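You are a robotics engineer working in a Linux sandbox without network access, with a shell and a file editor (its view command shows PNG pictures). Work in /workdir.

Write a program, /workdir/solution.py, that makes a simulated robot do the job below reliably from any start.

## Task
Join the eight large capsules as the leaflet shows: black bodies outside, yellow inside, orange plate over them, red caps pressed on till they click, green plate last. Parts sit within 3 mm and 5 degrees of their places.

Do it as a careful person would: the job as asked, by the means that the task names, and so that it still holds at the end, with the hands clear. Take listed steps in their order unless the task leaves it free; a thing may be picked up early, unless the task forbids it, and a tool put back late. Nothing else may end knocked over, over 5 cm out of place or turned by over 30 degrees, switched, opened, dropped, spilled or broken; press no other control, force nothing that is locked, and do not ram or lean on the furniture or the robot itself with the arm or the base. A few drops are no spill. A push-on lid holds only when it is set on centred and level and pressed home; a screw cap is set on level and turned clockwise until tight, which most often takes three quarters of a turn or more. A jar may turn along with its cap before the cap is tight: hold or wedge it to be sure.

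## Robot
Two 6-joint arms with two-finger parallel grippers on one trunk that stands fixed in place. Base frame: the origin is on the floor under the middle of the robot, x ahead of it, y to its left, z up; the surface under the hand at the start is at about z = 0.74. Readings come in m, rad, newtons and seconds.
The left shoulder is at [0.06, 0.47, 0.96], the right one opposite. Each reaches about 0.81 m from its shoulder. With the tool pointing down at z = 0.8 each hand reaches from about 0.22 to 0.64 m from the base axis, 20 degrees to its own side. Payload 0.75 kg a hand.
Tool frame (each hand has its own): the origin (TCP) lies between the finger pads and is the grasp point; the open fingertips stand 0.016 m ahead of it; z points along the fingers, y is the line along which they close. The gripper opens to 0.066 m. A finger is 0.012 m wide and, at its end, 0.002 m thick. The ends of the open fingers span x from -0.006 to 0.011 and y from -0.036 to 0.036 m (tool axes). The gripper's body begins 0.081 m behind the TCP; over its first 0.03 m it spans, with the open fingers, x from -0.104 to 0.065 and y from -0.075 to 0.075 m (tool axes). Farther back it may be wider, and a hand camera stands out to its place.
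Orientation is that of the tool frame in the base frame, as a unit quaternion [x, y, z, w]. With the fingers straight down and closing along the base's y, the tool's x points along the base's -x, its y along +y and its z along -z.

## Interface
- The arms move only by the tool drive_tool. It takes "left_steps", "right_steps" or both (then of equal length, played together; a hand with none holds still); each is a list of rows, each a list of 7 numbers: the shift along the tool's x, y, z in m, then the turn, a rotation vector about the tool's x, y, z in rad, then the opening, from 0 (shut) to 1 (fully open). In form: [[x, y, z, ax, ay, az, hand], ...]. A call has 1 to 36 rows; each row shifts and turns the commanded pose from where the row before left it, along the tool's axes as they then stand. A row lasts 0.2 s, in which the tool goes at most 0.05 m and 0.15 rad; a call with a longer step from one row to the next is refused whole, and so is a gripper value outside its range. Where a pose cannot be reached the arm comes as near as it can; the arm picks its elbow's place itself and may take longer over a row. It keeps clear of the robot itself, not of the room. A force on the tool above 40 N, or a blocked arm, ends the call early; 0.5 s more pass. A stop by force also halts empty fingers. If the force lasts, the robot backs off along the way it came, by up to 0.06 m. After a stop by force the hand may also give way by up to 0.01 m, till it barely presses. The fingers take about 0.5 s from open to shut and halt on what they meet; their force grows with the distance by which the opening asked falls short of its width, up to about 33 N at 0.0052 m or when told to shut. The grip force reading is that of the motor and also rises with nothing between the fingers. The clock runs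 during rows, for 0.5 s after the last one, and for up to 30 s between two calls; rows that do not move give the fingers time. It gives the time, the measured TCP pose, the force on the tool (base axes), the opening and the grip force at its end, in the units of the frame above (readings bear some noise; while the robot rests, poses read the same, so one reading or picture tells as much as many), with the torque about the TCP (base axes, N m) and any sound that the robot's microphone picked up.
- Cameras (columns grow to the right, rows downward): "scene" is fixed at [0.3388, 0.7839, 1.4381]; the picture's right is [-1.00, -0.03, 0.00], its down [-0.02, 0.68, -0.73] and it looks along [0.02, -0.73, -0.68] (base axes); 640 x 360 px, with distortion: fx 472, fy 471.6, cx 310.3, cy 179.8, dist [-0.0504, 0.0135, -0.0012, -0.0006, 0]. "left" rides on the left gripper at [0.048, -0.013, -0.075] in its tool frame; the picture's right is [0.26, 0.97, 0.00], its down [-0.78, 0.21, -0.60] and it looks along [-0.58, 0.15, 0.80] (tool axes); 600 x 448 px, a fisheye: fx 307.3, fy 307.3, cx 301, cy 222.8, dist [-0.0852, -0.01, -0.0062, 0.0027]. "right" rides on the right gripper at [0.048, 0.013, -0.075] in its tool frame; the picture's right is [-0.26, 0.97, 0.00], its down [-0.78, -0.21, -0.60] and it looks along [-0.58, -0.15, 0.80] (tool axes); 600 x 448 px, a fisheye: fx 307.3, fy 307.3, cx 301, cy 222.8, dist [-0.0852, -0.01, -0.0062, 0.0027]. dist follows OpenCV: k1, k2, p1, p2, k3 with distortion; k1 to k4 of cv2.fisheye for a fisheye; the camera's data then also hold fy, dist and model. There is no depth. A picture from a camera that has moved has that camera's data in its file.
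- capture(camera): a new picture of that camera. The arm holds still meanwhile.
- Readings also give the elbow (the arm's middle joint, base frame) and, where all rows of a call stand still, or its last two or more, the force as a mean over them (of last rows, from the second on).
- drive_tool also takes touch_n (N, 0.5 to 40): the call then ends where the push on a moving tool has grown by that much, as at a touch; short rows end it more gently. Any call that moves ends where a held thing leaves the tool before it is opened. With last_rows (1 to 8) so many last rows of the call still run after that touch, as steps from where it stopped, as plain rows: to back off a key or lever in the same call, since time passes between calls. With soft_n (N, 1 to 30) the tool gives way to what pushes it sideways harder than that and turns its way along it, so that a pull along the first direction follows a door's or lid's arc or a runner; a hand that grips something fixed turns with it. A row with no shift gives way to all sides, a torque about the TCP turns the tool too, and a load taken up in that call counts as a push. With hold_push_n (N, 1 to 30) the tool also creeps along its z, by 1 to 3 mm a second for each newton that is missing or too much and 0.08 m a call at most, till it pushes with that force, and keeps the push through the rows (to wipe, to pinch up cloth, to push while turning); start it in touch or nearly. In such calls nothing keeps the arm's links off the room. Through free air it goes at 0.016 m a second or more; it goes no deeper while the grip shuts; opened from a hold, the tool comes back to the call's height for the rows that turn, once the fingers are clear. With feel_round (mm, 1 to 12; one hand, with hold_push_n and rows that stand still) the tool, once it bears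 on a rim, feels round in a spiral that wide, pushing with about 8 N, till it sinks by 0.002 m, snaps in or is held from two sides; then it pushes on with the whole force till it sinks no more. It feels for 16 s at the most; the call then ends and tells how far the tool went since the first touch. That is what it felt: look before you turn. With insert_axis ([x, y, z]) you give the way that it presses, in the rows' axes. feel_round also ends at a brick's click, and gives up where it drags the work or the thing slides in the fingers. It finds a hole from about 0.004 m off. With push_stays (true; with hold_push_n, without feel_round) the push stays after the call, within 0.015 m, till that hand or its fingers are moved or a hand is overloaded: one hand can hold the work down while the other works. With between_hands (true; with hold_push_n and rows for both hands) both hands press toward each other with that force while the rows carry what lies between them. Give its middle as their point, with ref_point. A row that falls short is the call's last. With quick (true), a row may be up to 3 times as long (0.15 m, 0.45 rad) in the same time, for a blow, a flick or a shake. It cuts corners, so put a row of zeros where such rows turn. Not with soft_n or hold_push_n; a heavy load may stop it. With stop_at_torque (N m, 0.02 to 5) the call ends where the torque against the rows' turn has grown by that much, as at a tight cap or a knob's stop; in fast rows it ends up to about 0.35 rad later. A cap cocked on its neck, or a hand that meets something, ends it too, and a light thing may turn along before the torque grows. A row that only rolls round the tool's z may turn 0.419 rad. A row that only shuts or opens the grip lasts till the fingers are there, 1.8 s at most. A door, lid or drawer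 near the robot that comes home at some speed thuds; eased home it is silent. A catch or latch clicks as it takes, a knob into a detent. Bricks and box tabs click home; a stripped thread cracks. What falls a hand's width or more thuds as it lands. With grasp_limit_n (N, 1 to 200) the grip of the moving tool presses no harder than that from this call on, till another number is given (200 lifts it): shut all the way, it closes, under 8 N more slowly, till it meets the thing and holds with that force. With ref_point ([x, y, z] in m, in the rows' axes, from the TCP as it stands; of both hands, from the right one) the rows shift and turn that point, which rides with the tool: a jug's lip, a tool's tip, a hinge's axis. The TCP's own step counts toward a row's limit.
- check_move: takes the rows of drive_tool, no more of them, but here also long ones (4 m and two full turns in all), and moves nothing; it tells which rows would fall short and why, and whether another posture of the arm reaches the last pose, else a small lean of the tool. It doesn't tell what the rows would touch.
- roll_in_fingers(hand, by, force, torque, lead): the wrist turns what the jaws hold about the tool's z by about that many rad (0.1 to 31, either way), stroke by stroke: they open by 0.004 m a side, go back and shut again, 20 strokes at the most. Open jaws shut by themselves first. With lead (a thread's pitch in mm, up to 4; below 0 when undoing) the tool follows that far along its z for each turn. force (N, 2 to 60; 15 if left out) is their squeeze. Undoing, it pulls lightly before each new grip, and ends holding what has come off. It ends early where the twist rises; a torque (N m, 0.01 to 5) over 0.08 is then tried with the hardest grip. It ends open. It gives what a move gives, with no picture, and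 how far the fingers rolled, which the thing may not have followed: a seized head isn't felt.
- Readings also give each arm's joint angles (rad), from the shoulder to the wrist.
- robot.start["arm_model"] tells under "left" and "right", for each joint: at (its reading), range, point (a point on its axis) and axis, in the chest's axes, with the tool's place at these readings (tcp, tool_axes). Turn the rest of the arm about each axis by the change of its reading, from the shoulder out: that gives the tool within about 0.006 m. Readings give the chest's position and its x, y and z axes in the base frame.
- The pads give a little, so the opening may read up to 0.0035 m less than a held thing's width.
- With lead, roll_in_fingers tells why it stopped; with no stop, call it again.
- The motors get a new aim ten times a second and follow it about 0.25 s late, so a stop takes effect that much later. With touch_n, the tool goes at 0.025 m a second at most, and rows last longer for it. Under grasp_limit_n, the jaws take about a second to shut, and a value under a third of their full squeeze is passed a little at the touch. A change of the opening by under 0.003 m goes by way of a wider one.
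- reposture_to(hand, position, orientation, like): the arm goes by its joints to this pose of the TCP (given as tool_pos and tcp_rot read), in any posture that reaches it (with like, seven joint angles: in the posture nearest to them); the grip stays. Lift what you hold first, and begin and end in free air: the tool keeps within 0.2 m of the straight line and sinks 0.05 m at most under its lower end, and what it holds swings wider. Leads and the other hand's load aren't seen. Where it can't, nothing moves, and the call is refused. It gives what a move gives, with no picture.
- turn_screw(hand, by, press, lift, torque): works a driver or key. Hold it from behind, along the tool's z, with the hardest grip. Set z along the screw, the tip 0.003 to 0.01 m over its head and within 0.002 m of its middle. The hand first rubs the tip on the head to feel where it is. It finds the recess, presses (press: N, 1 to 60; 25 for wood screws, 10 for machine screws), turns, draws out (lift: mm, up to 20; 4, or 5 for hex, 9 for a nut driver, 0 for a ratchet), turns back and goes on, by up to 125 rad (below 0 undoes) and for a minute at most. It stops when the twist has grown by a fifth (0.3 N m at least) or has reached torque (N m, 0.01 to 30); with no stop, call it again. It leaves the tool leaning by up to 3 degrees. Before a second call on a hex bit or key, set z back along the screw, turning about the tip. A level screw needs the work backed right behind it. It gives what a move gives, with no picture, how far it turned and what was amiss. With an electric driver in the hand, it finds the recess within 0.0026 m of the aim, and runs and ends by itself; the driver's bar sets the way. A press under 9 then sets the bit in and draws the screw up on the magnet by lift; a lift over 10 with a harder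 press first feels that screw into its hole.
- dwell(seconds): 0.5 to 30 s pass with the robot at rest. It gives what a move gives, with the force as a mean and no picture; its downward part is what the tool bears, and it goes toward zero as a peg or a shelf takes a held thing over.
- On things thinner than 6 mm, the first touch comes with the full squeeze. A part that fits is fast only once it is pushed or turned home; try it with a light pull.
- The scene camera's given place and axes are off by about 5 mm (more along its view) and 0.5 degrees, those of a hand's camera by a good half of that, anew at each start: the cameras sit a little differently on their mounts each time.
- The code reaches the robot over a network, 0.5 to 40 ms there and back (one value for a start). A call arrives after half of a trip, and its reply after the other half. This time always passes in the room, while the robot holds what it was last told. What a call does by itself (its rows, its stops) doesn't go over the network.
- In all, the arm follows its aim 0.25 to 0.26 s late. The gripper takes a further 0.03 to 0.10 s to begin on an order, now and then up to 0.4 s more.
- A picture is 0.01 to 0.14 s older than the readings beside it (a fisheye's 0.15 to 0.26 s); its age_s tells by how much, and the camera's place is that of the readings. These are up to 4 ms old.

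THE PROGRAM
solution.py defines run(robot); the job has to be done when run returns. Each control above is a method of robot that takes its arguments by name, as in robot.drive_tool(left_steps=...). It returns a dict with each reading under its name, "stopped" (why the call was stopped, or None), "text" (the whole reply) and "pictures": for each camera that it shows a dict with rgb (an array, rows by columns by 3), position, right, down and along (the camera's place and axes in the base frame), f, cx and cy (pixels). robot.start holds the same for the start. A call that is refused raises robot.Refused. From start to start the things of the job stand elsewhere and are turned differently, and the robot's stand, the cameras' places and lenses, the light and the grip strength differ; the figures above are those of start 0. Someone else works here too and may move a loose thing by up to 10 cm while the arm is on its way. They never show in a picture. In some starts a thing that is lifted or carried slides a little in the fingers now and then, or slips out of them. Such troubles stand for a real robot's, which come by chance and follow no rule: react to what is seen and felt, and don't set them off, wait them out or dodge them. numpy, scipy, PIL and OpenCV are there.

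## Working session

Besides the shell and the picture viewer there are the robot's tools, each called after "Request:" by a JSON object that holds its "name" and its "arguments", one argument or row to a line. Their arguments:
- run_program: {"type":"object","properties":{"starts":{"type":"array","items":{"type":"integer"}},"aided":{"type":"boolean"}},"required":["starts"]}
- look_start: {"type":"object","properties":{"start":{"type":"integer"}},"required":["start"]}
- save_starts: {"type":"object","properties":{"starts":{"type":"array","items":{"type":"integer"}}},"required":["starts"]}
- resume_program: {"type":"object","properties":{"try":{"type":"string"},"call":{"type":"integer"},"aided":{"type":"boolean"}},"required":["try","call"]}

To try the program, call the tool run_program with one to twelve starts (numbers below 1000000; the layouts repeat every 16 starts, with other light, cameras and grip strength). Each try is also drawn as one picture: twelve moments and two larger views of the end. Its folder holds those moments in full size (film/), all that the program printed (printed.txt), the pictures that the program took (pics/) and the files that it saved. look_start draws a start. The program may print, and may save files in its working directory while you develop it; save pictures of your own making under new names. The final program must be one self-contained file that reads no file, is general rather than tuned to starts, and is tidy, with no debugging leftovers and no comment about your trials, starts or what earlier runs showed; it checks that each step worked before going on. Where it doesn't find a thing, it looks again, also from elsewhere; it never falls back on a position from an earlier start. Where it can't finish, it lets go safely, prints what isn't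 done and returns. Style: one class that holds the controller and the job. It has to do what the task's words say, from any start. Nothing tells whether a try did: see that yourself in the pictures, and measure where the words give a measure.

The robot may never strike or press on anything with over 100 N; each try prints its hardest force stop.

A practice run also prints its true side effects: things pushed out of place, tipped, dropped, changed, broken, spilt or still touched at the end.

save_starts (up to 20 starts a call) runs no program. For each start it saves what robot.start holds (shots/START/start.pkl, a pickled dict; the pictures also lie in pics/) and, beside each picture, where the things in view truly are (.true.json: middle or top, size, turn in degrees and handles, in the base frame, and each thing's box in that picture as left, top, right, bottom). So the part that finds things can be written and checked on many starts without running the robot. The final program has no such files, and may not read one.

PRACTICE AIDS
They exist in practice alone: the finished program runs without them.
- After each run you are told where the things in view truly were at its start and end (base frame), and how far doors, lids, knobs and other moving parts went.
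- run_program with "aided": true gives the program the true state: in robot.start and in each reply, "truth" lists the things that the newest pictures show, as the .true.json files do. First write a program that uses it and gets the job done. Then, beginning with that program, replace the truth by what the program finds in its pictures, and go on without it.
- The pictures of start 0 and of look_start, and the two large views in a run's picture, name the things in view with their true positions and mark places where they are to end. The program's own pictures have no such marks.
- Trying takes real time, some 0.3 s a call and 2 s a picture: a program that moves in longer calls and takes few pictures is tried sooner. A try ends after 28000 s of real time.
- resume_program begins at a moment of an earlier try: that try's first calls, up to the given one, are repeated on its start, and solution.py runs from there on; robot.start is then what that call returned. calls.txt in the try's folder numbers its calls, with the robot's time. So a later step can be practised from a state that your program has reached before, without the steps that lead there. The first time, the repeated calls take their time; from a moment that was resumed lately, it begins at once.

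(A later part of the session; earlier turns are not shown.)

```bash
cd /workdir && wc -l src/*.py && cat src/a_geometry.py src/c_kit.py src/d_room.py
```

```text
  130 src/a_geometry.py
  209 src/b_vision.py
   95 src/c_kit.py
   94 src/d_room.py
  198 src/e_parts.py
  137 src/f_robot.py
   98 src/g_motion.py
  132 src/h_plan.py
  153 src/i_find.py
  124 src/j_handle.py
   72 src/k_job.py
 1442 total
"""Joins eight capsules in the plate fixture, as the leaflet shows.

All places are in the fixture's frame: its origin is on the floor under the middle of the base plate, x points
away from the robot and y along the plate. The arms' readings are some degrees off, so each hand camera keeps
measuring its own pose from the fixture's edges, and a filter learns each arm's errors from that.
"""
import re
from types import SimpleNamespace

import cv2
import numpy as np
from scipy.spatial.transform import Rotation

# ---------------------------------------------------------------------------------------------- geometry

UP = np.array([0.0, 0.0, 1.0])


def spin(axis, angle):
    """Rotation matrices about a coordinate axis."""
    turn = np.zeros(np.shape(angle) + (3, 3))
    i, j = (axis + 1) % 3, (axis + 2) % 3
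    turn[..., axis, axis] = 1
    turn[..., i, i] = turn[..., j, j] = np.cos(angle)
    turn[..., j, i] = np.sin(angle)
    turn[..., i, j] = -np.sin(angle)
    return turn


def pose(place=(0, 0, 0), turn=np.eye(3)):
    place = np.asarray(place, float)
    out = np.zeros(np.broadcast_shapes(place.shape[:-1], turn.shape[:-2]) + (4, 4))
    out[..., :3, :3], out[..., :3, 3], out[..., 3, 3] = turn, place, 1
    return out


def inverse(frame):
    back = frame[..., :3, :3].swapaxes(-1, -2)
    return pose(-(back @ frame[..., :3, 3:])[..., 0], back)


def apply(frame, points):
    """Points given in a frame, in that frame's parent."""
    points = np.asarray(points, float)
    shift = frame[..., :3, 3] if points.ndim == 1 else frame[..., None, :3, 3]
    return (frame[..., :3, :3] @ points.T).swapaxes(-1, -min(points.ndim, 2)) + shift


def turn_of(vector):
    return Rotation.from_rotvec(vector).as_matrix()


def vector_of(turn):
    return Rotation.from_matrix(turn).as_rotvec()


def twist(step, pivot=(0, 0, 0)):
    """The motion that turns by step[3:] about the pivot and shifts by step[:3]."""
    turn = turn_of(step[3:])
    return pose(step[:3] + pivot - turn @ pivot, turn)


def difference(start, end):
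    """Shift and turn from one pose to another, in their parent's axes."""
    return np.r_[end[:3, 3] - start[:3, 3], vector_of(end[:3, :3] @ start[:3, :3].T)]


def shifted(frame, shift):
    return pose(frame[..., :3, 3] + shift, frame[..., :3, :3])


def unit(vector):
    return vector / (np.linalg.norm(vector, axis=-1, keepdims=True) + 1e-12)


def hand_turn(heading, pitch):
    """Fingers down, closing level; a positive pitch tips them toward the heading and brings the camera low."""
    return spin(2, heading) @ spin(1, np.pi - pitch)


# ---------------------------------------------------------------------------------------------- the arms

UPPER_ARM = np.array([0.05955, 0.0, 0.3])
FOREARM, WRIST_TO_TCP = 0.3, 0.1997
JOINT_LOW = np.array([-2.6, -1.7, 0.48, -2.2, 0.25, -2.88])
JOINT_HIGH = np.array([2.6, 1.13, 2.95, 2.2, 2.1, 2.88])
FRICTION = np.array([4.5, 13.0, 9.0, 4.5, 5.5, 5.5]) * 1e-3      # how far each joint trails its aim, rad
LEAST_TURN = np.array([0.4, 0.6, 0.8, 1.5, 1.0, 4.0]) * 1e-3      # a joint is left alone for less than this, rad
FULL_GAP = 0.066


def chain(shoulder, joints):
    """The tool's pose, a point on each joint's axis, and the axes."""
    turns = [spin(2, joints[0])]
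    for axis, angle in ((1, joints[1]), (1, joints[2] - np.pi / 2), (0, joints[3]), (1, joints[4]), (0, joints[5])):
        turns.append(turns[-1] @ spin(axis, angle))
    elbow = shoulder + turns[1] @ UPPER_ARM
    wrist = elbow + turns[2][:, 0] * FOREARM
    tool = pose(wrist + turns[5][:, 0] * WRIST_TO_TCP, turns[5] @ spin(1, np.pi / 2))
    axes = [turn[:, axis] for turn, axis in zip(turns, (2, 1, 1, 0, 1, 0))]
    return tool, np.array([shoulder, shoulder, elbow, wrist, wrist, wrist]), np.array(axes)


def jacobian(shoulder, joints):
    tool, points, axes = chain(shoulder, joints)
    return np.c_[np.cross(axes, tool[:3, 3] - points), axes].T


def solve_joints(shoulder, tool):
    """Elbow-up joint angles for tool poses; NaN beyond the arm's length."""
    wrist = tool[..., :3, 3] - tool[..., :3, 2] * WRIST_TO_TCP - shoulder
    span, upper = np.linalg.norm(wrist, axis=-1), np.linalg.norm(UPPER_ARM)
    crank = np.arctan2(UPPER_ARM[0], UPPER_ARM[2])
    with np.errstate(invalid="ignore"):
        at_shoulder = np.arccos((upper ** 2 + span ** 2 - FOREARM ** 2) / (2 * upper * span))
        at_elbow = np.arccos((upper ** 2 + FOREARM ** 2 - span ** 2) / (2 * upper * FOREARM))
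    waist = np.arctan2(wrist[..., 1], wrist[..., 0])
    lift = np.arccos(wrist[..., 2] / span) - at_shoulder - crank
    bend = np.pi - at_elbow + crank
    forearm = spin(2, waist) @ spin(1, lift + bend - np.pi / 2)
    rest = forearm.swapaxes(-1, -2) @ tool[..., :3, :3] @ spin(1, -np.pi / 2)
    return np.stack([waist, lift, bend, np.arctan2(rest[..., 1, 0], -rest[..., 2, 0]),
                     np.arccos(np.clip(rest[..., 0, 0], -1, 1)), np.arctan2(rest[..., 0, 1], rest[..., 0, 2])], -1)


def joint_room(joints):
    """How far the joints are from the nearest limit, in rad; negative when out of reach."""
    return np.nan_to_num(np.minimum(joints - JOINT_LOW, JOINT_HIGH - joints).min(-1), nan=-1.0)


# ---------------------------------------------------------------------------------------------- the kit

TABLE, BOARD, RACK_TOP, PEG_TOP, STEEL_TOP, BASE_TOP, PIN_TOP = 0.74, 0.752, 0.766, 0.759, 0.764, 0.778, 0.814
BOARD_MIDDLE, BOARD_HALF = np.array([-0.035, 0.0]), np.array([0.1593, 0.3145])
PLATE_HALF, STEEL_HALF, RACK_HALF = np.array([0.029, 0.098]), np.array([0.045, 0.11]), np.array([0.015, 0.0762])
HOLES = np.array([(x, y) for x in (0.014, -0.014) for y in (-0.054, -0.018, 0.018, 0.054)])
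PINS = np.array([(0, -0.084), (0, 0.084)])
RACKS = np.array([(-0.02, 0.22), (-0.11, 0.22)])
RACK_HOLES = np.array([(x, y + step) for x, y in RACKS for step in (-0.06, -0.02, 0.02, 0.06)])
PEGS = RACK_HOLES * [1, -1]
PLATE_RESTS = np.array([(-0.125, 0.0), (0.09, -0.213)])
RESTS = np.array([(x, y + step) for x, y in PLATE_RESTS for step in (-0.036, 0.036)])
REST_HALF, REST_TOP = np.array([0.024, 0.005]), 0.764
PAD = np.array([0.0036, 0.0, 0.0095])          # the point between the fingertips that holds a thing, tool frame
HEADINGS = np.arange(48) * np.pi / 24


def ring_edges(centres, height, radius, kind, hole=True, count=12):
    angles = (np.arange(count) + 0.5) * 2 * np.pi / count
    spokes = np.c_[np.cos(angles), np.sin(angles), 0 * angles]
    return np.vstack([np.c_[spokes * radius + [x, y, height], -spokes if hole else spokes, np.full(count, kind)]
                      for x, y in centres])


def box_edges(centre, height, half, kind, step=0.008):
    rows = []
    for axis in (0, 1):
        across, along, length = np.eye(3)[axis], np.eye(3)[1 - axis], half[1 - axis] - 0.004
        for side in (-1, 1):
            rows += [np.r_[np.r_[centre, height] + side * half[axis] * across + t * along, side * across, kind]
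                     for t in np.linspace(-length, length, int(2 * length / step) + 2)]
    return np.array(rows)


def plate_edges(height, kind, hole, pin_hole):
    return np.vstack([box_edges((0, 0), height, PLATE_HALF, kind), ring_edges(HOLES, height, hole, kind),
                      ring_edges(PINS, height, pin_hole, kind, count=8)])


LANDMARKS = np.vstack([box_edges(BOARD_MIDDLE, BOARD, BOARD_HALF, TINT, 0.012),
                       *(box_edges(rack, RACK_TOP, RACK_HALF, WOOD) for rack in RACKS),
                       ring_edges(RACK_HOLES, RACK_TOP, 0.0074, WALL), ring_edges(PEGS, PEG_TOP, 0.0061, WOOD, False),
                       box_edges((0, 0), STEEL_TOP, STEEL_HALF, SHADE), box_edges((0, 0), BASE_TOP, PLATE_HALF, GREEN),
                       ring_edges(HOLES, BASE_TOP, 0.0076, GREEN, count=16)])


def grips(turns, holds):
    """A thing's poses in the hand when the pads, turned like that, are at these points of it."""
    return inverse(pose(holds - turns @ PAD, turns)).reshape(-1, 4, 4)


def solid(profile, hold, tilts, mouth=None):
    """A part that is round about its z, held at that height and at rest at these tilts.

    The profile lists height over its middle and radius, in mm.
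    """
    profile = np.array(profile) / 1e3
    rings = [ring_edges([(0, 0)], height, radius, 0, False, 24) for height, radius in profile]
    normals = [ring[:, 3:6] * rise - UP * flare for ring, (rise, flare) in zip(rings, unit(np.gradient(profile, axis=0)))]
    normals[0], normals[-1] = normals[0] * 0 - UP, normals[-1] * 0 + UP
    turns, shallow = hand_turn(0, np.arange(72) * np.pi / 36), np.array([0, 0.002])[:, None, None]
    return SimpleNamespace(hull=np.vstack(rings)[:, :3], normals=np.vstack(normals), half=profile[-1, 0],
                           radius=profile[:, 1].max(), tilts=tilts, mouth=mouth, tips=-profile[-1:, :1] * UP,
                           spins=spin(2, HEADINGS), grips=grips(turns, hold * UP - shallow * turns[:, :, 2]),
                           grip_costs=np.repeat([0, 0.6], len(turns)), gap=2 * profile[:, 1].max() + 0.02)


def plate(half, kind, hole):
    """A plate of that half thickness; it is held across, with the fingertips just above its underside."""
    turns, along = hand_turn(np.pi / 2, np.arange(-12, 13) * np.pi / 36), np.arange(-4, 5) * 0.012
    height = -(np.array([(-0.0048, 0, 0.0056), (0.0049, 0, 0.0056)]) @ turns[:, 2].T).min(0) - half + max(half - 0.004, 0)
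    holds = along[:, None, None] * np.eye(3)[1] + height[:, None] * UP
    rim = box_edges((0, 0), 0, PLATE_HALF, 0)[:, :3]
    return SimpleNamespace(hull=np.vstack([rim + half * UP, rim - half * UP]), half=half, radius=PLATE_HALF[0],
                           edges=plate_edges(half, kind, hole, 0.00445), tips=np.c_[PINS, [-half] * 2],
                           spins=spin(2, np.array([0, np.pi])), grips=grips(turns, holds),
                           grip_costs=np.repeat(600 * along ** 2, len(turns)), gap=FULL_GAP)


BODY = solid([(-17, 1.8), (-16.2, 3.8), (-14.5, 5.7), (-12.3, 6.7), (-10, 7), (16.9, 7), (16.95, 7), (17, 7)],
             0.009, (0, np.pi / 2))
CAP = solid([(-10.2, 8.4), (-10.1, 8.4), (2.5, 8.4), (4.5, 8.1), (6.5, 7.2), (8.2, 5.7), (9.5, 3.6), (10.2, 1)],
            0.001, (0, 2.04, 2.67, np.pi), ring_edges([(0, 0)], -0.0102, 0.0078, 0)[:, :3])
PARTS = {"yellow": BODY, "black": BODY, "red": CAP}
PLATES = {"orange": plate(0.003, ORANGE, 0.00785), "green": plate(0.0065, GREEN, 0.0087)}
SHAPES = {**PARTS, **PLATES}

# The leaflet's steps: what goes where, and from how far above its seat it is guided.
STEPS = [*(("yellow", np.r_[HOLES[k], 0.781], 0.014) for k in (1, 2, 5, 6)),
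         *(("black", np.r_[HOLES[k], 0.781], 0.014) for k in (0, 3, 4, 7)),
         ("orange", 0.781 * UP, 0.036),
         *(("red", np.r_[hole, 0.7945], 0.014) for hole in HOLES),
         ("green", 0.7905 * UP, 0.030)]


# ---------------------------------------------------------------------------------------------- room for the hand

MAP_CORNER, MAP_CELL, MAP_SHAPE = np.array([-0.6, -0.9]), 0.002, (550, 900)
TALLEST = BOARD + 2 * BODY.half                 # no loose part stands higher
HOVER = 0.05


def hand_points(gap):
    """Points on the fingers, and round the gripper's body with some margin, in the tool frame."""
    sections = np.array([[15.5, -1.5, 8.8, 0, 2.6], [-15, -12.5, 15, 2, 15.5], [-40, -22, 22, 4, 30], [-55, -30, 30, 4, 44]])
    finger = []
    for z in (15.5, 12, 8, 4, 0, -5, -10, -15, -22, -30, -38, -46, -55, -68):
        back, front, inner, outer = (np.interp(-z, -sections[:, 0], column) for column in sections[:, 1:].T)
        finger += [(x, y + gap * 500, z) for x in np.linspace(back, front, 3 if z > -12 else 5)
                   for y in np.linspace(inner, outer, 2 if z > -12 else 3)]
    body = [(x, y, -74) for x in np.linspace(-42, 42, 7) for y in np.linspace(-82, 82, 13)]
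    cameras = [(-55, -76), (-68, -78), (-81, -81), (-95, -84), (-110, -88), (-114, -105), (-114, -125),
               (40, -57), (52, -59), (63, -64), (70, -73), (76, -84), (76, -100)]
    body += [(x, y, z) for x, z in cameras for y in np.linspace(-38, 38, 7)]
    return np.vstack([finger, np.multiply(finger, [1, -1, 1]), body]) * 1e-3


def cells(points):
    return np.clip((points[..., :2] - MAP_CORNER) / MAP_CELL, 0, np.subtract(MAP_SHAPE, 1)).astype(int)


def height_at(heights, points):
    at = cells(np.asarray(points))
    return heights[at[..., 0], at[..., 1]]


def corners(middle, half, heading=0.0):
    signs = np.array([(-1, -1), (1, -1), (1, 1), (-1, 1)])
    return signs * half @ spin(2, heading)[:2, :2].T + np.asarray(middle)[:2]


def raise_area(heights, points, top):
    """Raises a height map to top within the convex hull of the points."""
    mask = np.zeros(MAP_SHAPE, np.uint8)
    at = (np.asarray(points)[:, 1::-1] - MAP_CORNER[::-1]) / MAP_CELL - 0.5
    cv2.fillConvexPoly(mask, cv2.convexHull(np.rint(at * 16).astype(np.int32)), 1, shift=4)
    np.maximum(heights, top, out=heights, where=mask > 0)


def raise_disc(heights, centre, radius, top):
    raise_area(heights, ring_edges([centre[:2]], 0, radius, 0), top)


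def widened(heights, margin):
    size = 2 * round(margin / MAP_CELL) + 1
    return cv2.dilate(heights, cv2.getStructuringElement(cv2.MORPH_ELLIPSE, (size, size)))


def clearance(heights, tools, points):
    """How far the lowest of the points stays above the height map, for each tool pose."""
    placed = apply(tools, points)
    return (placed[..., 2] - height_at(heights, placed)).min(-1)


def fixture_heights():
    heights = np.full(MAP_SHAPE, TABLE, np.float32)
    boxes = [(BOARD_MIDDLE, BOARD_HALF, BOARD), ((0, 0), STEEL_HALF, STEEL_TOP), ((0, 0), PLATE_HALF, BASE_TOP),
             *((rack, RACK_HALF, RACK_TOP) for rack in RACKS), *((rest, REST_HALF, REST_TOP) for rest in RESTS)]
    for middle, half, top in boxes:
        raise_area(heights, corners(middle, half - MAP_CELL / 2), top)
    for centres, radius, top in ((PEGS, 0.0055, PEG_TOP), (PINS, 0.0035, PIN_TOP)):
        for centre in centres:
            raise_disc(heights, centre, radius, top)
    return heights


def floor_levels():
    """The levels on which a loose part may rest; 0 where none can be."""
    levels = np.zeros(MAP_SHAPE, np.float32)
    for middle, half, top in (((0.02, 0), (0.27, 0.58), TABLE), (BOARD_MIDDLE, BOARD_HALF + 0.002, BOARD),
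                              ((0, 0), STEEL_HALF, STEEL_TOP), ((0, 0), PLATE_HALF, BASE_TOP),
                              *((rack, RACK_HALF, RACK_TOP) for rack in RACKS)):
        raise_area(levels, corners(middle, half), top)
    return levels


def spread_out(points, spacing, count):
    """The first few of the points that keep a spacing from each other."""
    chosen = []
    while len(points) and len(chosen) < count:
        chosen.append(points[0])
        points = points[np.linalg.norm(points - points[0], axis=1) > spacing]
    return chosen


def release_gap(shape):
    return min(2 * shape.radius + 0.007, FULL_GAP)
```

```bash
cd /workdir && cat src/f_robot.py src/g_motion.py
```

```text
# ---------------------------------------------------------------------------------------------- the job

# Spreads of an arm's errors: joint offsets, place of its foot, tool offset, and a part that varies with posture.
ERROR_SPREAD = np.r_[0.015, 0.015, 0.02, 0.04, 0.04, 0.04, 0.012, 0.012, 0.003,
                     [0.001] * 3, [0.004] * 3, [0.0009] * 3, [0.002] * 3]
LOCAL = slice(15, 21)


# Room wanted round the hand, and what a pose costs that has less.
MARGINS = ((0.0, np.inf), (0.002, 2.5), (0.004, 0.7), (0.008, 0.25))
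# Places to look at on each arm's side when searching the table.
LOOKOUTS = ((-0.06, 0.08), (-0.06, 0.22), (0.03, 0.15), (0.06, 0.36), (-0.12, 0.38), (-0.16, 0.12), (0.1, 0.04))
# Offsets to try in turn when a thing does not enter its seat.
NUDGES = np.array([(0, 0), (0, 0), (1, 0), (-1, 0), (0, 1), (0, -1), (1.6, 1.6), (-1.6, -1.6), (1.6, -1.6), (-1.6, 1.6)]) * 1.2e-3


class CapsuleJob:
    """Controls both arms and does the job. A step that does not work raises RuntimeError and is tried anew."""

    def __init__(self, robot):
        self.robot = robot
        self.reply = robot.start
        self.base = pose()
        self.arms = [self.new_arm(side) for side in ("left", "right")]
        self.working = None
        self.clicks = 0
        self.random = np.random.default_rng(0)
        self.things = []
        self.seated = {}
        self.evidence = {kind: np.zeros(TABLE_GRID.shape[:2], np.float32) for kind in PLATES}
        self.ground = np.full(MAP_SHAPE, PIN_TOP, np.float32)
        self.floor = floor_levels()

    # ------------------------------------------------------------------------------------------ where an arm is

    def new_arm(self, side):
        model, mirror = self.reply["arm_model"][side], self.reply["arm_model"][side]["axis"][0][2]
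        arm = SimpleNamespace(side=side, shoulder=np.add(self.reply["chest position"], model["point"][1]),
                              signs=np.array([mirror, 1, 1, mirror, 1, mirror]), opening=1.0, held=None,
                              errors=np.zeros(len(ERROR_SPREAD)), doubt=np.diag(ERROR_SPREAD ** 2),
                              sag=np.array([0, -0.01, 0, 0, 0, 0]), white=np.array([5.35, 0.1, 0.03]), measured=0)
        arm.joints = self.read_joints(arm)
        arm.aim, arm.order = chain(arm.shoulder, arm.joints)[0], arm.joints - arm.sag
        arm.mount = inverse(arm.aim) @ prepare(self.reply["pictures"][side]).camera
        arm.mount_doubt = np.diag([0.003] * 3 + [0.005] * 3) ** 2
        return arm

    def read_joints(self, arm):
        """The joint readings, refined by the finer reading of the tool's place."""
        joints = np.delete(self.reply[arm.side + "_joint angles"], 2) * arm.signs
        slopes = jacobian(arm.shoulder, joints)[:3]
        miss = self.reply[arm.side + "_tool_pos"] - chain(arm.shoulder, joints)[0][:3, 3]
        return joints + slopes.T @ np.linalg.solve(slopes @ slopes.T + 0.02 * np.eye(3), miss)

    def tool(self, arm, joints=None, errors=None):
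        """Where the tool truly is at these joint readings."""
        joints, errors = arm.joints if joints is None else joints, arm.errors if errors is None else errors
        tool = self.base @ chain(arm.shoulder, joints + errors[:6])[0] @ twist(errors[9:15])
        return pose(tool[:3, 3] + errors[6:9] + errors[15:18], turn_of(errors[18:]) @ tool[:3, :3])

    def joints_for(self, arm, tool):
        """The joint readings at which the tool is truly at these poses."""
        errors = arm.errors
        tool = pose(tool[..., :3, 3] - errors[6:9] - errors[15:18], turn_of(-errors[18:]) @ tool[..., :3, :3])
        return solve_joints(arm.shoulder, inverse(self.base) @ tool @ inverse(twist(errors[9:15]))) - errors[:6]

    def note_joints(self, arm):
        """Takes over the newest readings; what was learnt about the old posture fades."""
        joints = self.read_joints(arm)
        keep = np.ones(len(ERROR_SPREAD))
        keep[LOCAL] = np.exp(-np.linalg.norm(joints - arm.joints) / 0.8)
        arm.joints, arm.errors = joints, arm.errors * keep
        arm.doubt = arm.doubt * np.outer(keep, keep) + np.diag((1 - keep ** 2) * ERROR_SPREAD ** 2)

    def take_picture(self, camera):
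        return prepare(self.robot.capture(camera=camera)["pictures"][camera])

    def look(self, arm):
        """A picture of the hand's camera, whose true pose is measured on the fixture's edges."""
        picture = self.take_picture(arm.side)
        camera = picture.camera = self.tool(arm) @ arm.mount
        slopes = np.array([difference(camera, self.tool(arm, errors=arm.errors + step) @ arm.mount) / 1e-5
                           for step in 1e-5 * np.eye(len(arm.errors))]).T
        spread = np.linalg.cholesky(slopes @ arm.doubt @ slopes.T)
        fingers = finger_corners(self.reply[arm.side + "_finger_gap"])
        fingers = covered(picture.free.shape, [silhouette(picture, self.tool(arm), finger) for finger in fingers], 2)
        picture.free |= covered(fingers.shape, [project(picture, apply(inverse(arm.mount), PAD[None]))], 75) & ~fingers
        bare = self.without(picture, self.things + self.carried(arm))
        found = search(bare, inverse(camera), rim_outline(LANDMARKS), spread, camera[:3, 3])
        if found.score >= 12 and found.share > 0.2:
            measured = inverse(twist(found.step, camera[:3, 3])) @ camera
            gain = arm.doubt @ np.linalg.solve(spread, slopes).T
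            for _ in range(3):
                miss = difference(self.tool(arm) @ arm.mount, measured)
                arm.errors = arm.errors + gain @ np.linalg.solve(spread, miss)
            arm.doubt = arm.doubt - gain @ (np.eye(6) - np.linalg.inv(found.information)) @ gain.T
        picture.camera, picture.found = self.tool(arm) @ arm.mount, found
        arm.white = board_colour(bare, arm.white)
        picture.maps = colour_maps(picture, arm.white)
        return picture

    @staticmethod
    def without(picture, things):
        """The picture with these things masked off."""
        hidden = covered(picture.free.shape, [silhouette(picture, thing.pose, thing.shape.hull) for thing in things], 2)
        return SimpleNamespace(**{**vars(picture), "free": picture.free & ~hidden})

    def carried(self, arm):
        """What the hand holds, as a list, with its pose brought up to date."""
        if arm.held:
            arm.held.pose = self.tool(arm) @ arm.in_hand
        return [arm.held] if arm.held else []

    def measure_mount(self, arm, picture):
        """Measures where the camera sits from the fingers in its picture."""
        spread, pivot = np.linalg.cholesky(arm.mount_doubt), arm.mount[:3, 3]
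        found = fit(picture, inverse(arm.mount), finger_outline(arm.opening * FULL_GAP), spread, pivot,
                    blurs=(10, 7, 5, 3, 2, 1.2, 0.8, 0.6))
        if found.share > 0.5:
            arm.mount = inverse(twist(found.step, pivot)) @ arm.mount
            arm.mount_doubt = spread @ np.linalg.inv(found.information) @ spread.T

    def place_fixture(self, picture, tilt):
        """Searches the table for the fixture in a picture whose camera may be off by about that tilt."""
        outline = rim_outline(np.vstack([LANDMARKS, PLATES["orange"].edges + np.r_[PLATE_RESTS[0], REST_TOP + 0.003, [0] * 4]]))
        spread, pivot = np.diag([0.03, 0.03, 0.012, tilt, tilt, 0.08]), STEEL_TOP * UP
        guesses = [pose((x, y, 0)) for x in np.arange(0.38, 0.67, 0.07) for y in np.arange(-0.21, 0.22, 0.07)]
        results = [search(picture, inverse(picture.camera) @ guess, outline, spread, pivot, 1500) for guess in guesses]
        found, guess = max(zip(results, guesses), key=lambda pair: pair[0].score)
        if found.share < 0.22 or found.score < 100:
            return False
        fixture = guess @ twist(found.step, pivot)
        middle = apply(fixture, pivot)
        self.base = inverse(pose(middle * [1, 1, 0], spin(2, np.arctan2(fixture[1, 0], fixture[0, 0]))))
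        picture.camera = inverse(fixture) @ picture.camera
        return True

    # ------------------------------------------------------------------------------------------ moving an arm

    def drive(self, arm, orders, opening=None):
        """Sends the motors' aim through these joint angles, a row each or more; True if nothing stopped it."""
        arm.opening = arm.opening if opening is None else opening
        rows, aims = [], []
        for order in orders:
            goal = chain(arm.shoulder, order + arm.sag)[0]
            step = difference(arm.aim, goal)
            count = int(max(np.linalg.norm(step[:3]) / 0.047, np.linalg.norm(step[3:]) / 0.14)) + 1
            for left in range(count, 0, -1):
                step = inverse(arm.aim) @ goal
                row = np.round(np.r_[step[:3, 3], vector_of(step[:3, :3])] / left, 4)
                arm.aim = arm.aim @ twist(row)
                rows.append([*row.tolist(), float(arm.opening)])
        arm.order = orders[-1]
        for first in range(0, len(rows), 36):
            self.reply = self.robot.drive_tool(**{arm.side + "_steps": rows[first:first + 36]})
            self.note_joints(arm)
            self.clicks += bool(re.search(r"heard:.*(snap|click)", self.reply["text"]))
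            if self.reply["stopped"]:
                arm.aim, arm.order = chain(arm.shoulder, arm.joints)[0], arm.joints - arm.sag
                return False
        return True

    def follow(self, arm, path, opening=None, rest=2, learn=0.5, ease=True):
        """Moves along a path of joint readings; each joint's aim leads by its friction, and eases off at the end."""
        orders, before, lead = [], arm.joints, np.zeros(6)
        for joints in path:
            moving = np.abs(joints - before) > LEAST_TURN
            lead = np.where(moving, np.sign(joints - before) * FRICTION, lead)
            before = np.where(moving, joints, before)
            orders.append(joints + lead)
        if not self.drive(arm, orders + orders[-1:] * rest + [path[-1]] * ease, opening):
            raise RuntimeError(f"the {arm.side} arm was stopped: {self.reply['stopped']}")
        change = learn * np.clip(path[-1] - arm.joints, -0.02, 0.02)
        arm.sag, arm.order = arm.sag + change, arm.order - change

    def line(self, arm, tool, stride=0.012, **options):
        """Moves the tool straight to a pose."""
        start = self.tool(arm)
        step = difference(start, tool)
        count = int(max(np.linalg.norm(step[:3]), np.linalg.norm(step[3:]) * 0.2) / stride) + 1
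        path = self.joints_for(arm, np.array([twist(step * k / count, start[:3, 3]) @ start for k in range(1, count + 1)]))
        if joint_room(path).min() < -0.06:
            raise RuntimeError(f"the {arm.side} arm does not reach there")
        self.follow(arm, path, **options)

    def settle(self, arm, tool, points, within):
        """Corrects the tool's pose till these points of it are within a level distance of where they should be."""
        for slack in np.linspace(1, 2, 9):
            miss = apply(self.tool(arm), points) - apply(tool, points)
            if (np.hypot(*miss[:, :2].T).max() < within * slack and np.abs(miss[:, 2]).max() < 0.0015 * slack
                    and np.linalg.norm(difference(self.tool(arm), tool)[3:]) < 0.02 * slack):
                return
            self.line(arm, tool)

    def above(self, arm, tool):
        """The pose over a tool pose from which the arm can travel."""
        wanted = np.clip(0.012 - clearance(self.skyline(), tool, self.carried_points(arm)), 0, 0.08)
        tools = shifted(tool, np.linspace(wanted, 0, 9)[:, None] * UP)
        return tools[np.argmax(joint_room(self.joints_for(arm, tools)) > -0.02)]

    def rise(self, arm):
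        self.line(arm, self.above(arm, self.tool(arm)))

    def travel(self, arm, tool, gap=None):
        """Swings the arm by its joints to a pose in free air, lifting it over whatever is in the way."""
        start, goal = arm.joints, self.joints_for(arm, tool)
        if joint_room(goal) < -0.06:
            raise RuntimeError(f"the {arm.side} arm does not reach there")
        heights, points = self.skyline(), self.carried_points(arm)
        count = int(np.abs((goal - start) / [0.07, 0.07, 0.08, 0.11, 0.1, 0.13]).max()) + 3
        share = np.arange(1, count + 1)[:, None] / count
        ends = clearance(heights, np.array([self.tool(arm), tool]), points)
        wanted = np.minimum(0.018, np.minimum(ends[0] + share * 0.1, ends[1] + (1 - share) * 0.1))[:, 0] - 0.001
        for lift in np.arange(0, 0.6, 0.03):
            path = start + (goal - start) * share - lift * np.sqrt(np.sin(np.pi * share).clip(0)) * np.eye(6)[1]
            if (clearance(heights, np.array([self.tool(arm, joints) for joints in path]), points) >= wanted).all():
                break
        else:
            raise RuntimeError(f"the {arm.side} arm has no free way")
        opening = None if gap is None else gap / FULL_GAP
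        self.follow(arm, np.vstack([path[:-1], path[-2] * 0.3 + goal * 0.7, goal]), opening, learn=0.3)

    def grip(self, arm, gap, rest=1):
        """Sets the fingers' gap with the arm at rest."""
        self.drive(arm, [arm.order] * rest, min(gap / FULL_GAP, 1))

    def park(self, arm):
        self.travel(arm, self.tool(arm, np.array([0.8 * np.sign(arm.shoulder[1]), -0.48, 2.24, 0, 1.4, 0])))

    def use(self, arm):
        """Only one arm is over the table at a time."""
        if self.working not in (None, arm.side):
            self.park(next(other for other in self.arms if other is not arm))
        self.working = arm.side
```

```bash
cd /workdir && cat src/h_plan.py src/i_find.py
```

```text
    # ------------------------------------------------------------------------------------------ planning

    def surroundings(self):
        """The fixture, and room left for the leaflet behind it, the things beside it and the robot's stand."""
        heights = fixture_heights()
        x, y = np.indices(MAP_SHAPE) * MAP_CELL + MAP_CORNER[:, None, None]
        heights = np.where((x > 0.197) & (np.abs(y) < 0.27), np.minimum(TABLE + 1.8 * (x - 0.158), 0.97), heights)
        heights = np.where(np.abs(y) > 0.59, 0.85, heights).astype(np.float32)
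        raise_area(heights, apply(self.base, np.c_[corners((0, 0), np.array([0.195, 0.7])), np.zeros(4)]), 0.84)
        for arm in self.arms:
            raise_disc(heights, apply(self.base, arm.shoulder), 0.09, 1.02)
        return heights

    def heights(self, without=None):
        """The height map of all that stands about, but for what a hand is about to take."""
        heights = self.ground.copy()
        for thing in self.things:
            if thing is not without:
                points = apply(thing.pose, thing.shape.hull)
                raise_area(heights, points, points[:, 2].max())
        return heights

    def skyline(self):
        """The heights to keep above when travelling; a loose part may have come to stand anywhere."""
        return widened(np.maximum(self.heights(), TALLEST), 0.016)

    def carried_points(self, arm):
        points = hand_points(arm.opening * FULL_GAP)
        return np.vstack([points, apply(arm.in_hand, arm.held.shape.hull[::3])]) if arm.held else points

    def margins(self, without=None):
        heights = self.heights(without)
        return [(widened(heights, margin), price) for margin, price in MARGINS]

    def pose_costs(self, arm, tools, margins, gap):
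        """How awkward each tool pose is for an arm that comes down to it; infinite where it cannot be."""
        costs = np.full(tools.shape[:-2], np.inf)
        able = (tools[..., 2, 2] < -0.35) & (np.abs(tools[..., 2, 1]) < 0.35)
        able[able] = joint_room(self.joints_for(arm, shifted(tools[able], HOVER * UP))) > 0
        able[able] = joint_room(self.joints_for(arm, tools[able])) > 0.02
        tools, joints = tools[able], self.joints_for(arm, tools[able])
        slant = np.arccos(np.clip(tools[:, 2, :3] @ unit(arm.mount[:3, 3] - PAD), -1, 1))
        cost = (2 * np.maximum(0.95 - joints[:, 2], 0) + 2 * np.maximum(0.6 - joints[:, 4], 0) + 0.15 * joints[:, 3] ** 2
                + 2 * np.maximum(0.15 - joint_room(joints), 0) + np.minimum(1.5 * slant ** 2, 0.4 + 0.2 * slant))
        placed = apply(tools.astype(np.float32), hand_points(gap))
        at = cells(placed) @ [MAP_SHAPE[1], 1]
        for heights, price in margins:
            cost[(placed[..., 2] - heights.ravel()[at]).min(1, initial=1) < 0.0005] += price
        costs[able] = cost
        return costs

    def grip_costs(self, arm, shape, poses, margins, gap):
        """Costs by pose and grip of having a thing in the hand at these poses."""
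        tools = poses[:, None] @ inverse(shape.grips)
        if shape.spins.shape[0] > 2:
            tools[np.abs(tools[..., 2, 1]) > 0.02] = pose()
        return self.pose_costs(arm, tools, margins, gap) + shape.grip_costs / 2

    def stations(self, thing):
        """Level places, with the depth that guides it there, where a thing can be put down for a new grip."""
        shape, heights = thing.shape, self.heights(thing)
        if thing.kind in PLATES:
            spots = np.c_[PLATE_RESTS, [REST_TOP] * 2]
            return [(spot + shape.half * UP, 0) for spot in spots
                    if height_at(heights, shape.hull * 1.1 + spot).max() < REST_TOP + 0.001]
        if shape is BODY:
            free = height_at(widened(heights, 0.008), RACK_HOLES) < RACK_TOP + 0.001
            return [(np.r_[hole, BOARD + shape.half], RACK_TOP - BOARD) for hole in RACK_HOLES[free]]
        spots = TABLE_GRID[::3, ::3].reshape(-1, 3).copy()
        spots[:, 2] = height_at(self.floor, spots)
        flat = (height_at(widened(heights, 0.024), spots) <= spots[:, 2]) & (-height_at(widened(-self.floor, 0.028), spots) >= spots[:, 2])
        spots = spots[flat & (spots[:, 2] < BOARD + 0.001)] + shape.half * UP
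        spans = np.array([np.linalg.norm((spots - apply(self.base, arm.shoulder))[:, :2], axis=1) for arm in self.arms])
        way = np.linalg.norm(spots - thing.pose[:3, 3], axis=1)
        return [(spot, 0) for rank in (spans.max(0) + 0.05 * way, np.abs(spans.min(0) - 0.48) + 0.4 * way)
                for spot in spread_out(spots[np.argsort(rank)], 0.05, 5)]

    def route(self, thing, seat, depth):
        """The next move that brings a thing to its seat, straight or by way of a station."""
        shape, margins = thing.shape, self.margins(thing)
        lying = shape is CAP and tilt_of(thing.pose) > 1
        starts, seats = thing.pose @ pose(turn=shape.spins), pose(seat, shape.spins)
        picks = [self.grip_costs(arm, shape, starts, margins, shape.gap) for arm in self.arms]
        ends = np.array([self.grip_costs(arm, shape, seats, margins, release_gap(shape)).min(0) for arm in self.arms])

        def cheapest(puts, places, extras, guided, final):
            totals = np.array([pick.min(0) + put + 0.3 * (arm.side != self.working)
                               for arm, pick, put in zip(self.arms, picks, puts)])
            side, grip = np.unravel_index(totals.argmin(), totals.shape)
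            return SimpleNamespace(cost=totals.min(), arm=self.arms[side], grip=shape.grips[grip], places=places,
                                   start=starts[picks[side][:, grip].argmin()], extras=extras, depth=guided, final=final)

        def tables(places):
            return np.array([self.grip_costs(arm, shape, places, margins, shape.gap) for arm in self.arms])

        best = cheapest(ends, seats, 0.0, depth, True)
        for spot, guided in self.stations(thing) if best.cost > 2.5 and np.isfinite(picks).any() else ():
            places = pose(spot, shape.spins)
            upright = tables(places)
            onward = 1.5 + (upright.min(1) + ends).min()
            options = [(upright, places, np.full(len(places), min(onward, 9) if lying else onward))]
            if lying and tilt_of(thing.pose) < 2.3:
                options += [(tables(places), places, options[0][2] + 2 * abs(tilt)) for tilt in (-0.26, -0.13, 0.13, 0.26)
                            for places in [tilted(shape, spot, tilt)]]
            elif lying:
                places = np.vstack([tilted(shape, spot, tilt) for tilt in (2.04, -2.04)])
                table = tables(places)
                flips = (table + np.minimum(np.roll(upright, 2, 2), np.roll(upright, -2, 2)).min(1)[:, None]).min((0, 2))
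                flips = np.minimum(flips, np.roll(flips, len(HEADINGS) // 2).reshape(2, -1)[::-1].ravel())
                options.append((table, places, options[0][2] + 1.5 + np.minimum(flips, 9)))
            for table, places, extras in options:
                best = min(best, cheapest((table + extras[:, None]).min(1), places, extras, guided, False), key=lambda move: move.cost)
        if not np.isfinite(best.cost):
            raise RuntimeError(f"there is no way to take the {thing.kind} part")
        return best

    def vantage(self, arm, target, distance, variety=0.0):
        """A tool pose, near the present one, from which the arm's camera looks down on a place."""
        turns = hand_turn(HEADINGS[:, None], np.linspace(-0.8, 0.5, 27)).reshape(-1, 3, 3)
        turns, sights = np.tile(turns, (2, 1, 1)), unit(np.repeat([(-0.33, 0, 0.94), (-0.05, 0, 1)], len(turns), 0))
        rays = (turns @ sights[..., None])[..., 0]
        tools = pose(target - turns @ arm.mount[:3, 3] - distance * rays, turns)
        joints = self.joints_for(arm, tools)
        costs = (8 * (1 + rays[:, 2]) + 0.08 * np.abs(joints - arm.joints).sum(1) + 0.2 * joints[:, 3] ** 2 + 0.7 * sights[:, 0]
                 + variety * np.cos(np.arctan2(turns[:, 1, 1], turns[:, 0, 1]) - self.random.uniform(0, 2 * np.pi)))
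        costs[~(joint_room(joints) > 0.05)] = np.inf
        heights, points = self.skyline(), hand_points(FULL_GAP)
        for index in np.argsort(costs)[:np.isfinite(costs).sum()]:
            if clearance(heights, tools[index], points) > 0.01:
                return tools[index]
        raise RuntimeError(f"the {arm.side} camera cannot get over that place")

    # ------------------------------------------------------------------------------------------ finding things

    def add_thing(self, kind, frame, doubt, lead=0.0):
        self.things.append(SimpleNamespace(kind=kind, shape=SHAPES[kind], pose=frame, doubt=doubt, lead=lead, tries=0, seated=False))

    def forget(self, thing):
        self.things = [other for other in self.things if other is not thing]

    def loose(self, kind):
        return [thing for thing in self.things if thing.kind == kind and not thing.seated]

    def wanted(self, kinds):
        return [kind for kind in kinds if any(step[0] == kind and k not in self.seated for k, step in enumerate(STEPS))]

    def observe(self, picture):
        """Brings what is known of the loose things up to date with a picture."""
        floor = self.floor.copy()
        for kind in self.wanted(PLATES):
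            self.note_plate(picture, kind)
        for plate in (thing for thing in self.things if thing.kind in PLATES):
            top = np.zeros_like(floor)
            raise_area(top, apply(plate.pose, plate.shape.hull), 1)
            floor[top > 0] = plate.seated * (plate.pose[2, 3] + plate.shape.half)
        for kind in self.wanted(PARTS):
            self.note_parts(picture, kind, floor)

    def note_plate(self, picture, kind):
        """Gathers a plate's colour on a grid over the table, and takes its rough pose from that."""
        points, evidence = TABLE_GRID.reshape(-1, 3), self.evidence[kind].reshape(-1)
        seen = in_sight(picture, points, self.ground)
        if kind == "green":
            seen &= (np.abs(points[:, :2]) > STEEL_HALF).any(1)
        evidence[seen] += 0.6 * (lookup(picture.maps[kind], pixels_of(picture, points[seen])) - 0.3 - evidence[seen])
        (fullness, rough), known = best_box(self.evidence[kind]), self.loose(kind)
        for plate in known:
            if plate.doubt < 1 and (fullness < 0.1 or np.linalg.norm((plate.pose - rough)[:2, 3]) < 0.02):
                return
            self.forget(plate)
        if fullness > 0.1:
            self.add_thing(kind, rough, 2.0)

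    def note_parts(self, picture, kind, floor):
        def apart(thing):
            return np.linalg.norm((thing.pose - seen.pose)[:2, 3])

        missed = self.loose(kind)
        for seen in list(sightings(picture, kind, floor, self.ground)):
            known = min((thing for thing in self.things if thing.kind == kind), key=apart, default=None)
            if known and apart(known) < 0.022 and any(known is thing for thing in missed):
                missed = [thing for thing in missed if thing is not known]
                if seen.doubt < 1.3 * known.doubt or apart(known) > 0.016:
                    known.pose, known.doubt, known.lead = seen.pose, seen.doubt, seen.lead
            elif not known or apart(known) > 0.014:
                self.add_thing(kind, seen.pose, seen.doubt, seen.lead)
        for thing in missed:
            points = apply(thing.pose, thing.shape.hull * 0.8)
            sight = picture.camera[:3, 3] - thing.pose[:3, 3]
            if (np.linalg.norm(sight) < 0.35 and unit(sight)[2] > 0.8 and in_sight(picture, points, self.ground).all()
                    and lookup(picture.maps[kind], pixels_of(picture, points)).mean() < 0.1):
                self.forget(thing)

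    def view(self, arm, target, distance, variety=0.0, gap=FULL_GAP):
        """Takes an empty hand's camera over a place, and notes what it sees."""
        self.use(arm)
        self.travel(arm, self.vantage(arm, target, distance, variety), gap)
        if not arm.measured >= 3:
            self.measure_mount(arm, self.take_picture(arm.side))
            arm.measured += 1
        picture = self.look(arm)
        self.observe(picture)
        return picture

    def nearest_arm(self, place):
        def span(arm):
            return np.linalg.norm((place - apply(self.base, arm.shoulder))[:2])
        return min(self.arms, key=lambda arm: 0 if arm.side == self.working and span(arm) < 0.66 else span(arm))

    def scene_picture(self):
        """A picture of the fixed camera with both arms out of its way, placed on the fixture; None if that is not seen."""
        for arm in self.arms:
            self.park(arm)
        self.working = None
        picture = self.take_picture("scene")
        return picture if self.place_fixture(picture, 0.008) else None

    def begin(self):
        """Finds the fixture, with the fixed camera or else with those of the hands, and then the loose things."""
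        picture = self.scene_picture()
        for arm, reach in ((arm, reach) for reach in (0.45, 0.55, 0.38) for arm in self.arms):
            if picture:
                break
            self.view_blind(arm, reach)
        self.ground = self.surroundings()
        if not picture.fisheye:
            picture.maps = colour_maps(picture, board_colour(picture, self.arms[0].white))
            self.observe(picture)
        self.survey()

    def survey(self, variety=0.0, kind=None):
        """Looks over the whole table with both hands, or till a thing of the kind shows."""
        for arm in sorted(self.arms, key=lambda arm: (arm.side != self.working, arm.side == "left")):
            for index, (x, y) in enumerate(LOOKOUTS):
                if any(thing.tries == 0 for thing in self.loose(kind)):
                    return
                self.view(arm, np.array([x, y * np.sign(arm.shoulder[1]), BOARD]), 0.27, variety, FULL_GAP / (1 + (index == 1)))

    def fit_plate(self, picture, plate, spreads):
        """Fits a plate's pose to its edges in a picture; True if enough of them show."""
        others = [thing for thing in self.things if thing is not plate and not thing.seated]
        found = search(self.without(picture, others), inverse(picture.camera) @ plate.pose, rim_outline(plate.shape.edges), np.diag(spreads))
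        plate.found = found
        if found.score > 20 and found.share > 0.2:
            plate.pose = plate.pose @ twist(found.step)
            return True
        return False

    def inspect(self, thing):
        """Looks at a thing closely from above to learn just how it rests, and gives it as it is known then."""
        arm = self.nearest_arm(thing.pose[:3, 3])
        for variety, nearness in ((0, 1.0), (0.5, 1.12), (0.5, 0.95), (1, 1.2)):
            thing.doubt = 9.0
            picture = self.view(arm, thing.pose[:3, 3], nearness * (0.15 if thing.kind in PARTS else 0.22), variety)
            if thing.kind in PARTS:
                if thing.doubt < 1 and thing.lead > 0.04:
                    return thing
                if not any(other is thing for other in self.things):
                    break
                continue
            thing = next(iter(self.loose(thing.kind)), thing)
            if self.fit_plate(picture, thing, [0.008, 0.01, 0.012, 0.12, 0.12, 0.08]):
                self.fit_plate(picture, thing, [0.002, 0.002, 0.006, 0.05, 0.05, 0.02])
                thing.doubt = 0.5
                return thing
        self.forget(thing)
        raise RuntimeError(f"the {thing.kind} part is not where it was seen")

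    def confirm(self, arm, thing):
        """Checks from near by that a thing is still at its place, and corrects that place."""
        picture = self.look(arm)
        if thing.kind in PLATES:
            there = self.fit_plate(picture, thing, [0.002, 0.002, 0.002, 0.015, 0.015, 0.015])
        else:
            sight = picture.camera[:3, 3] - thing.pose[:3, 3]
            score, frame = matched(picture, thing.kind, thing.pose, int(picture.focal[0] * 0.006 / np.linalg.norm(sight)))
            there = score > 0.4
            thing.score = score
            if there and unit(sight)[2] > 0.75:
                thing.pose = frame
        if not there:
            thing.doubt = 9.0
            self.observe(picture)
            raise RuntimeError(f"the {thing.kind} part has moved")
```

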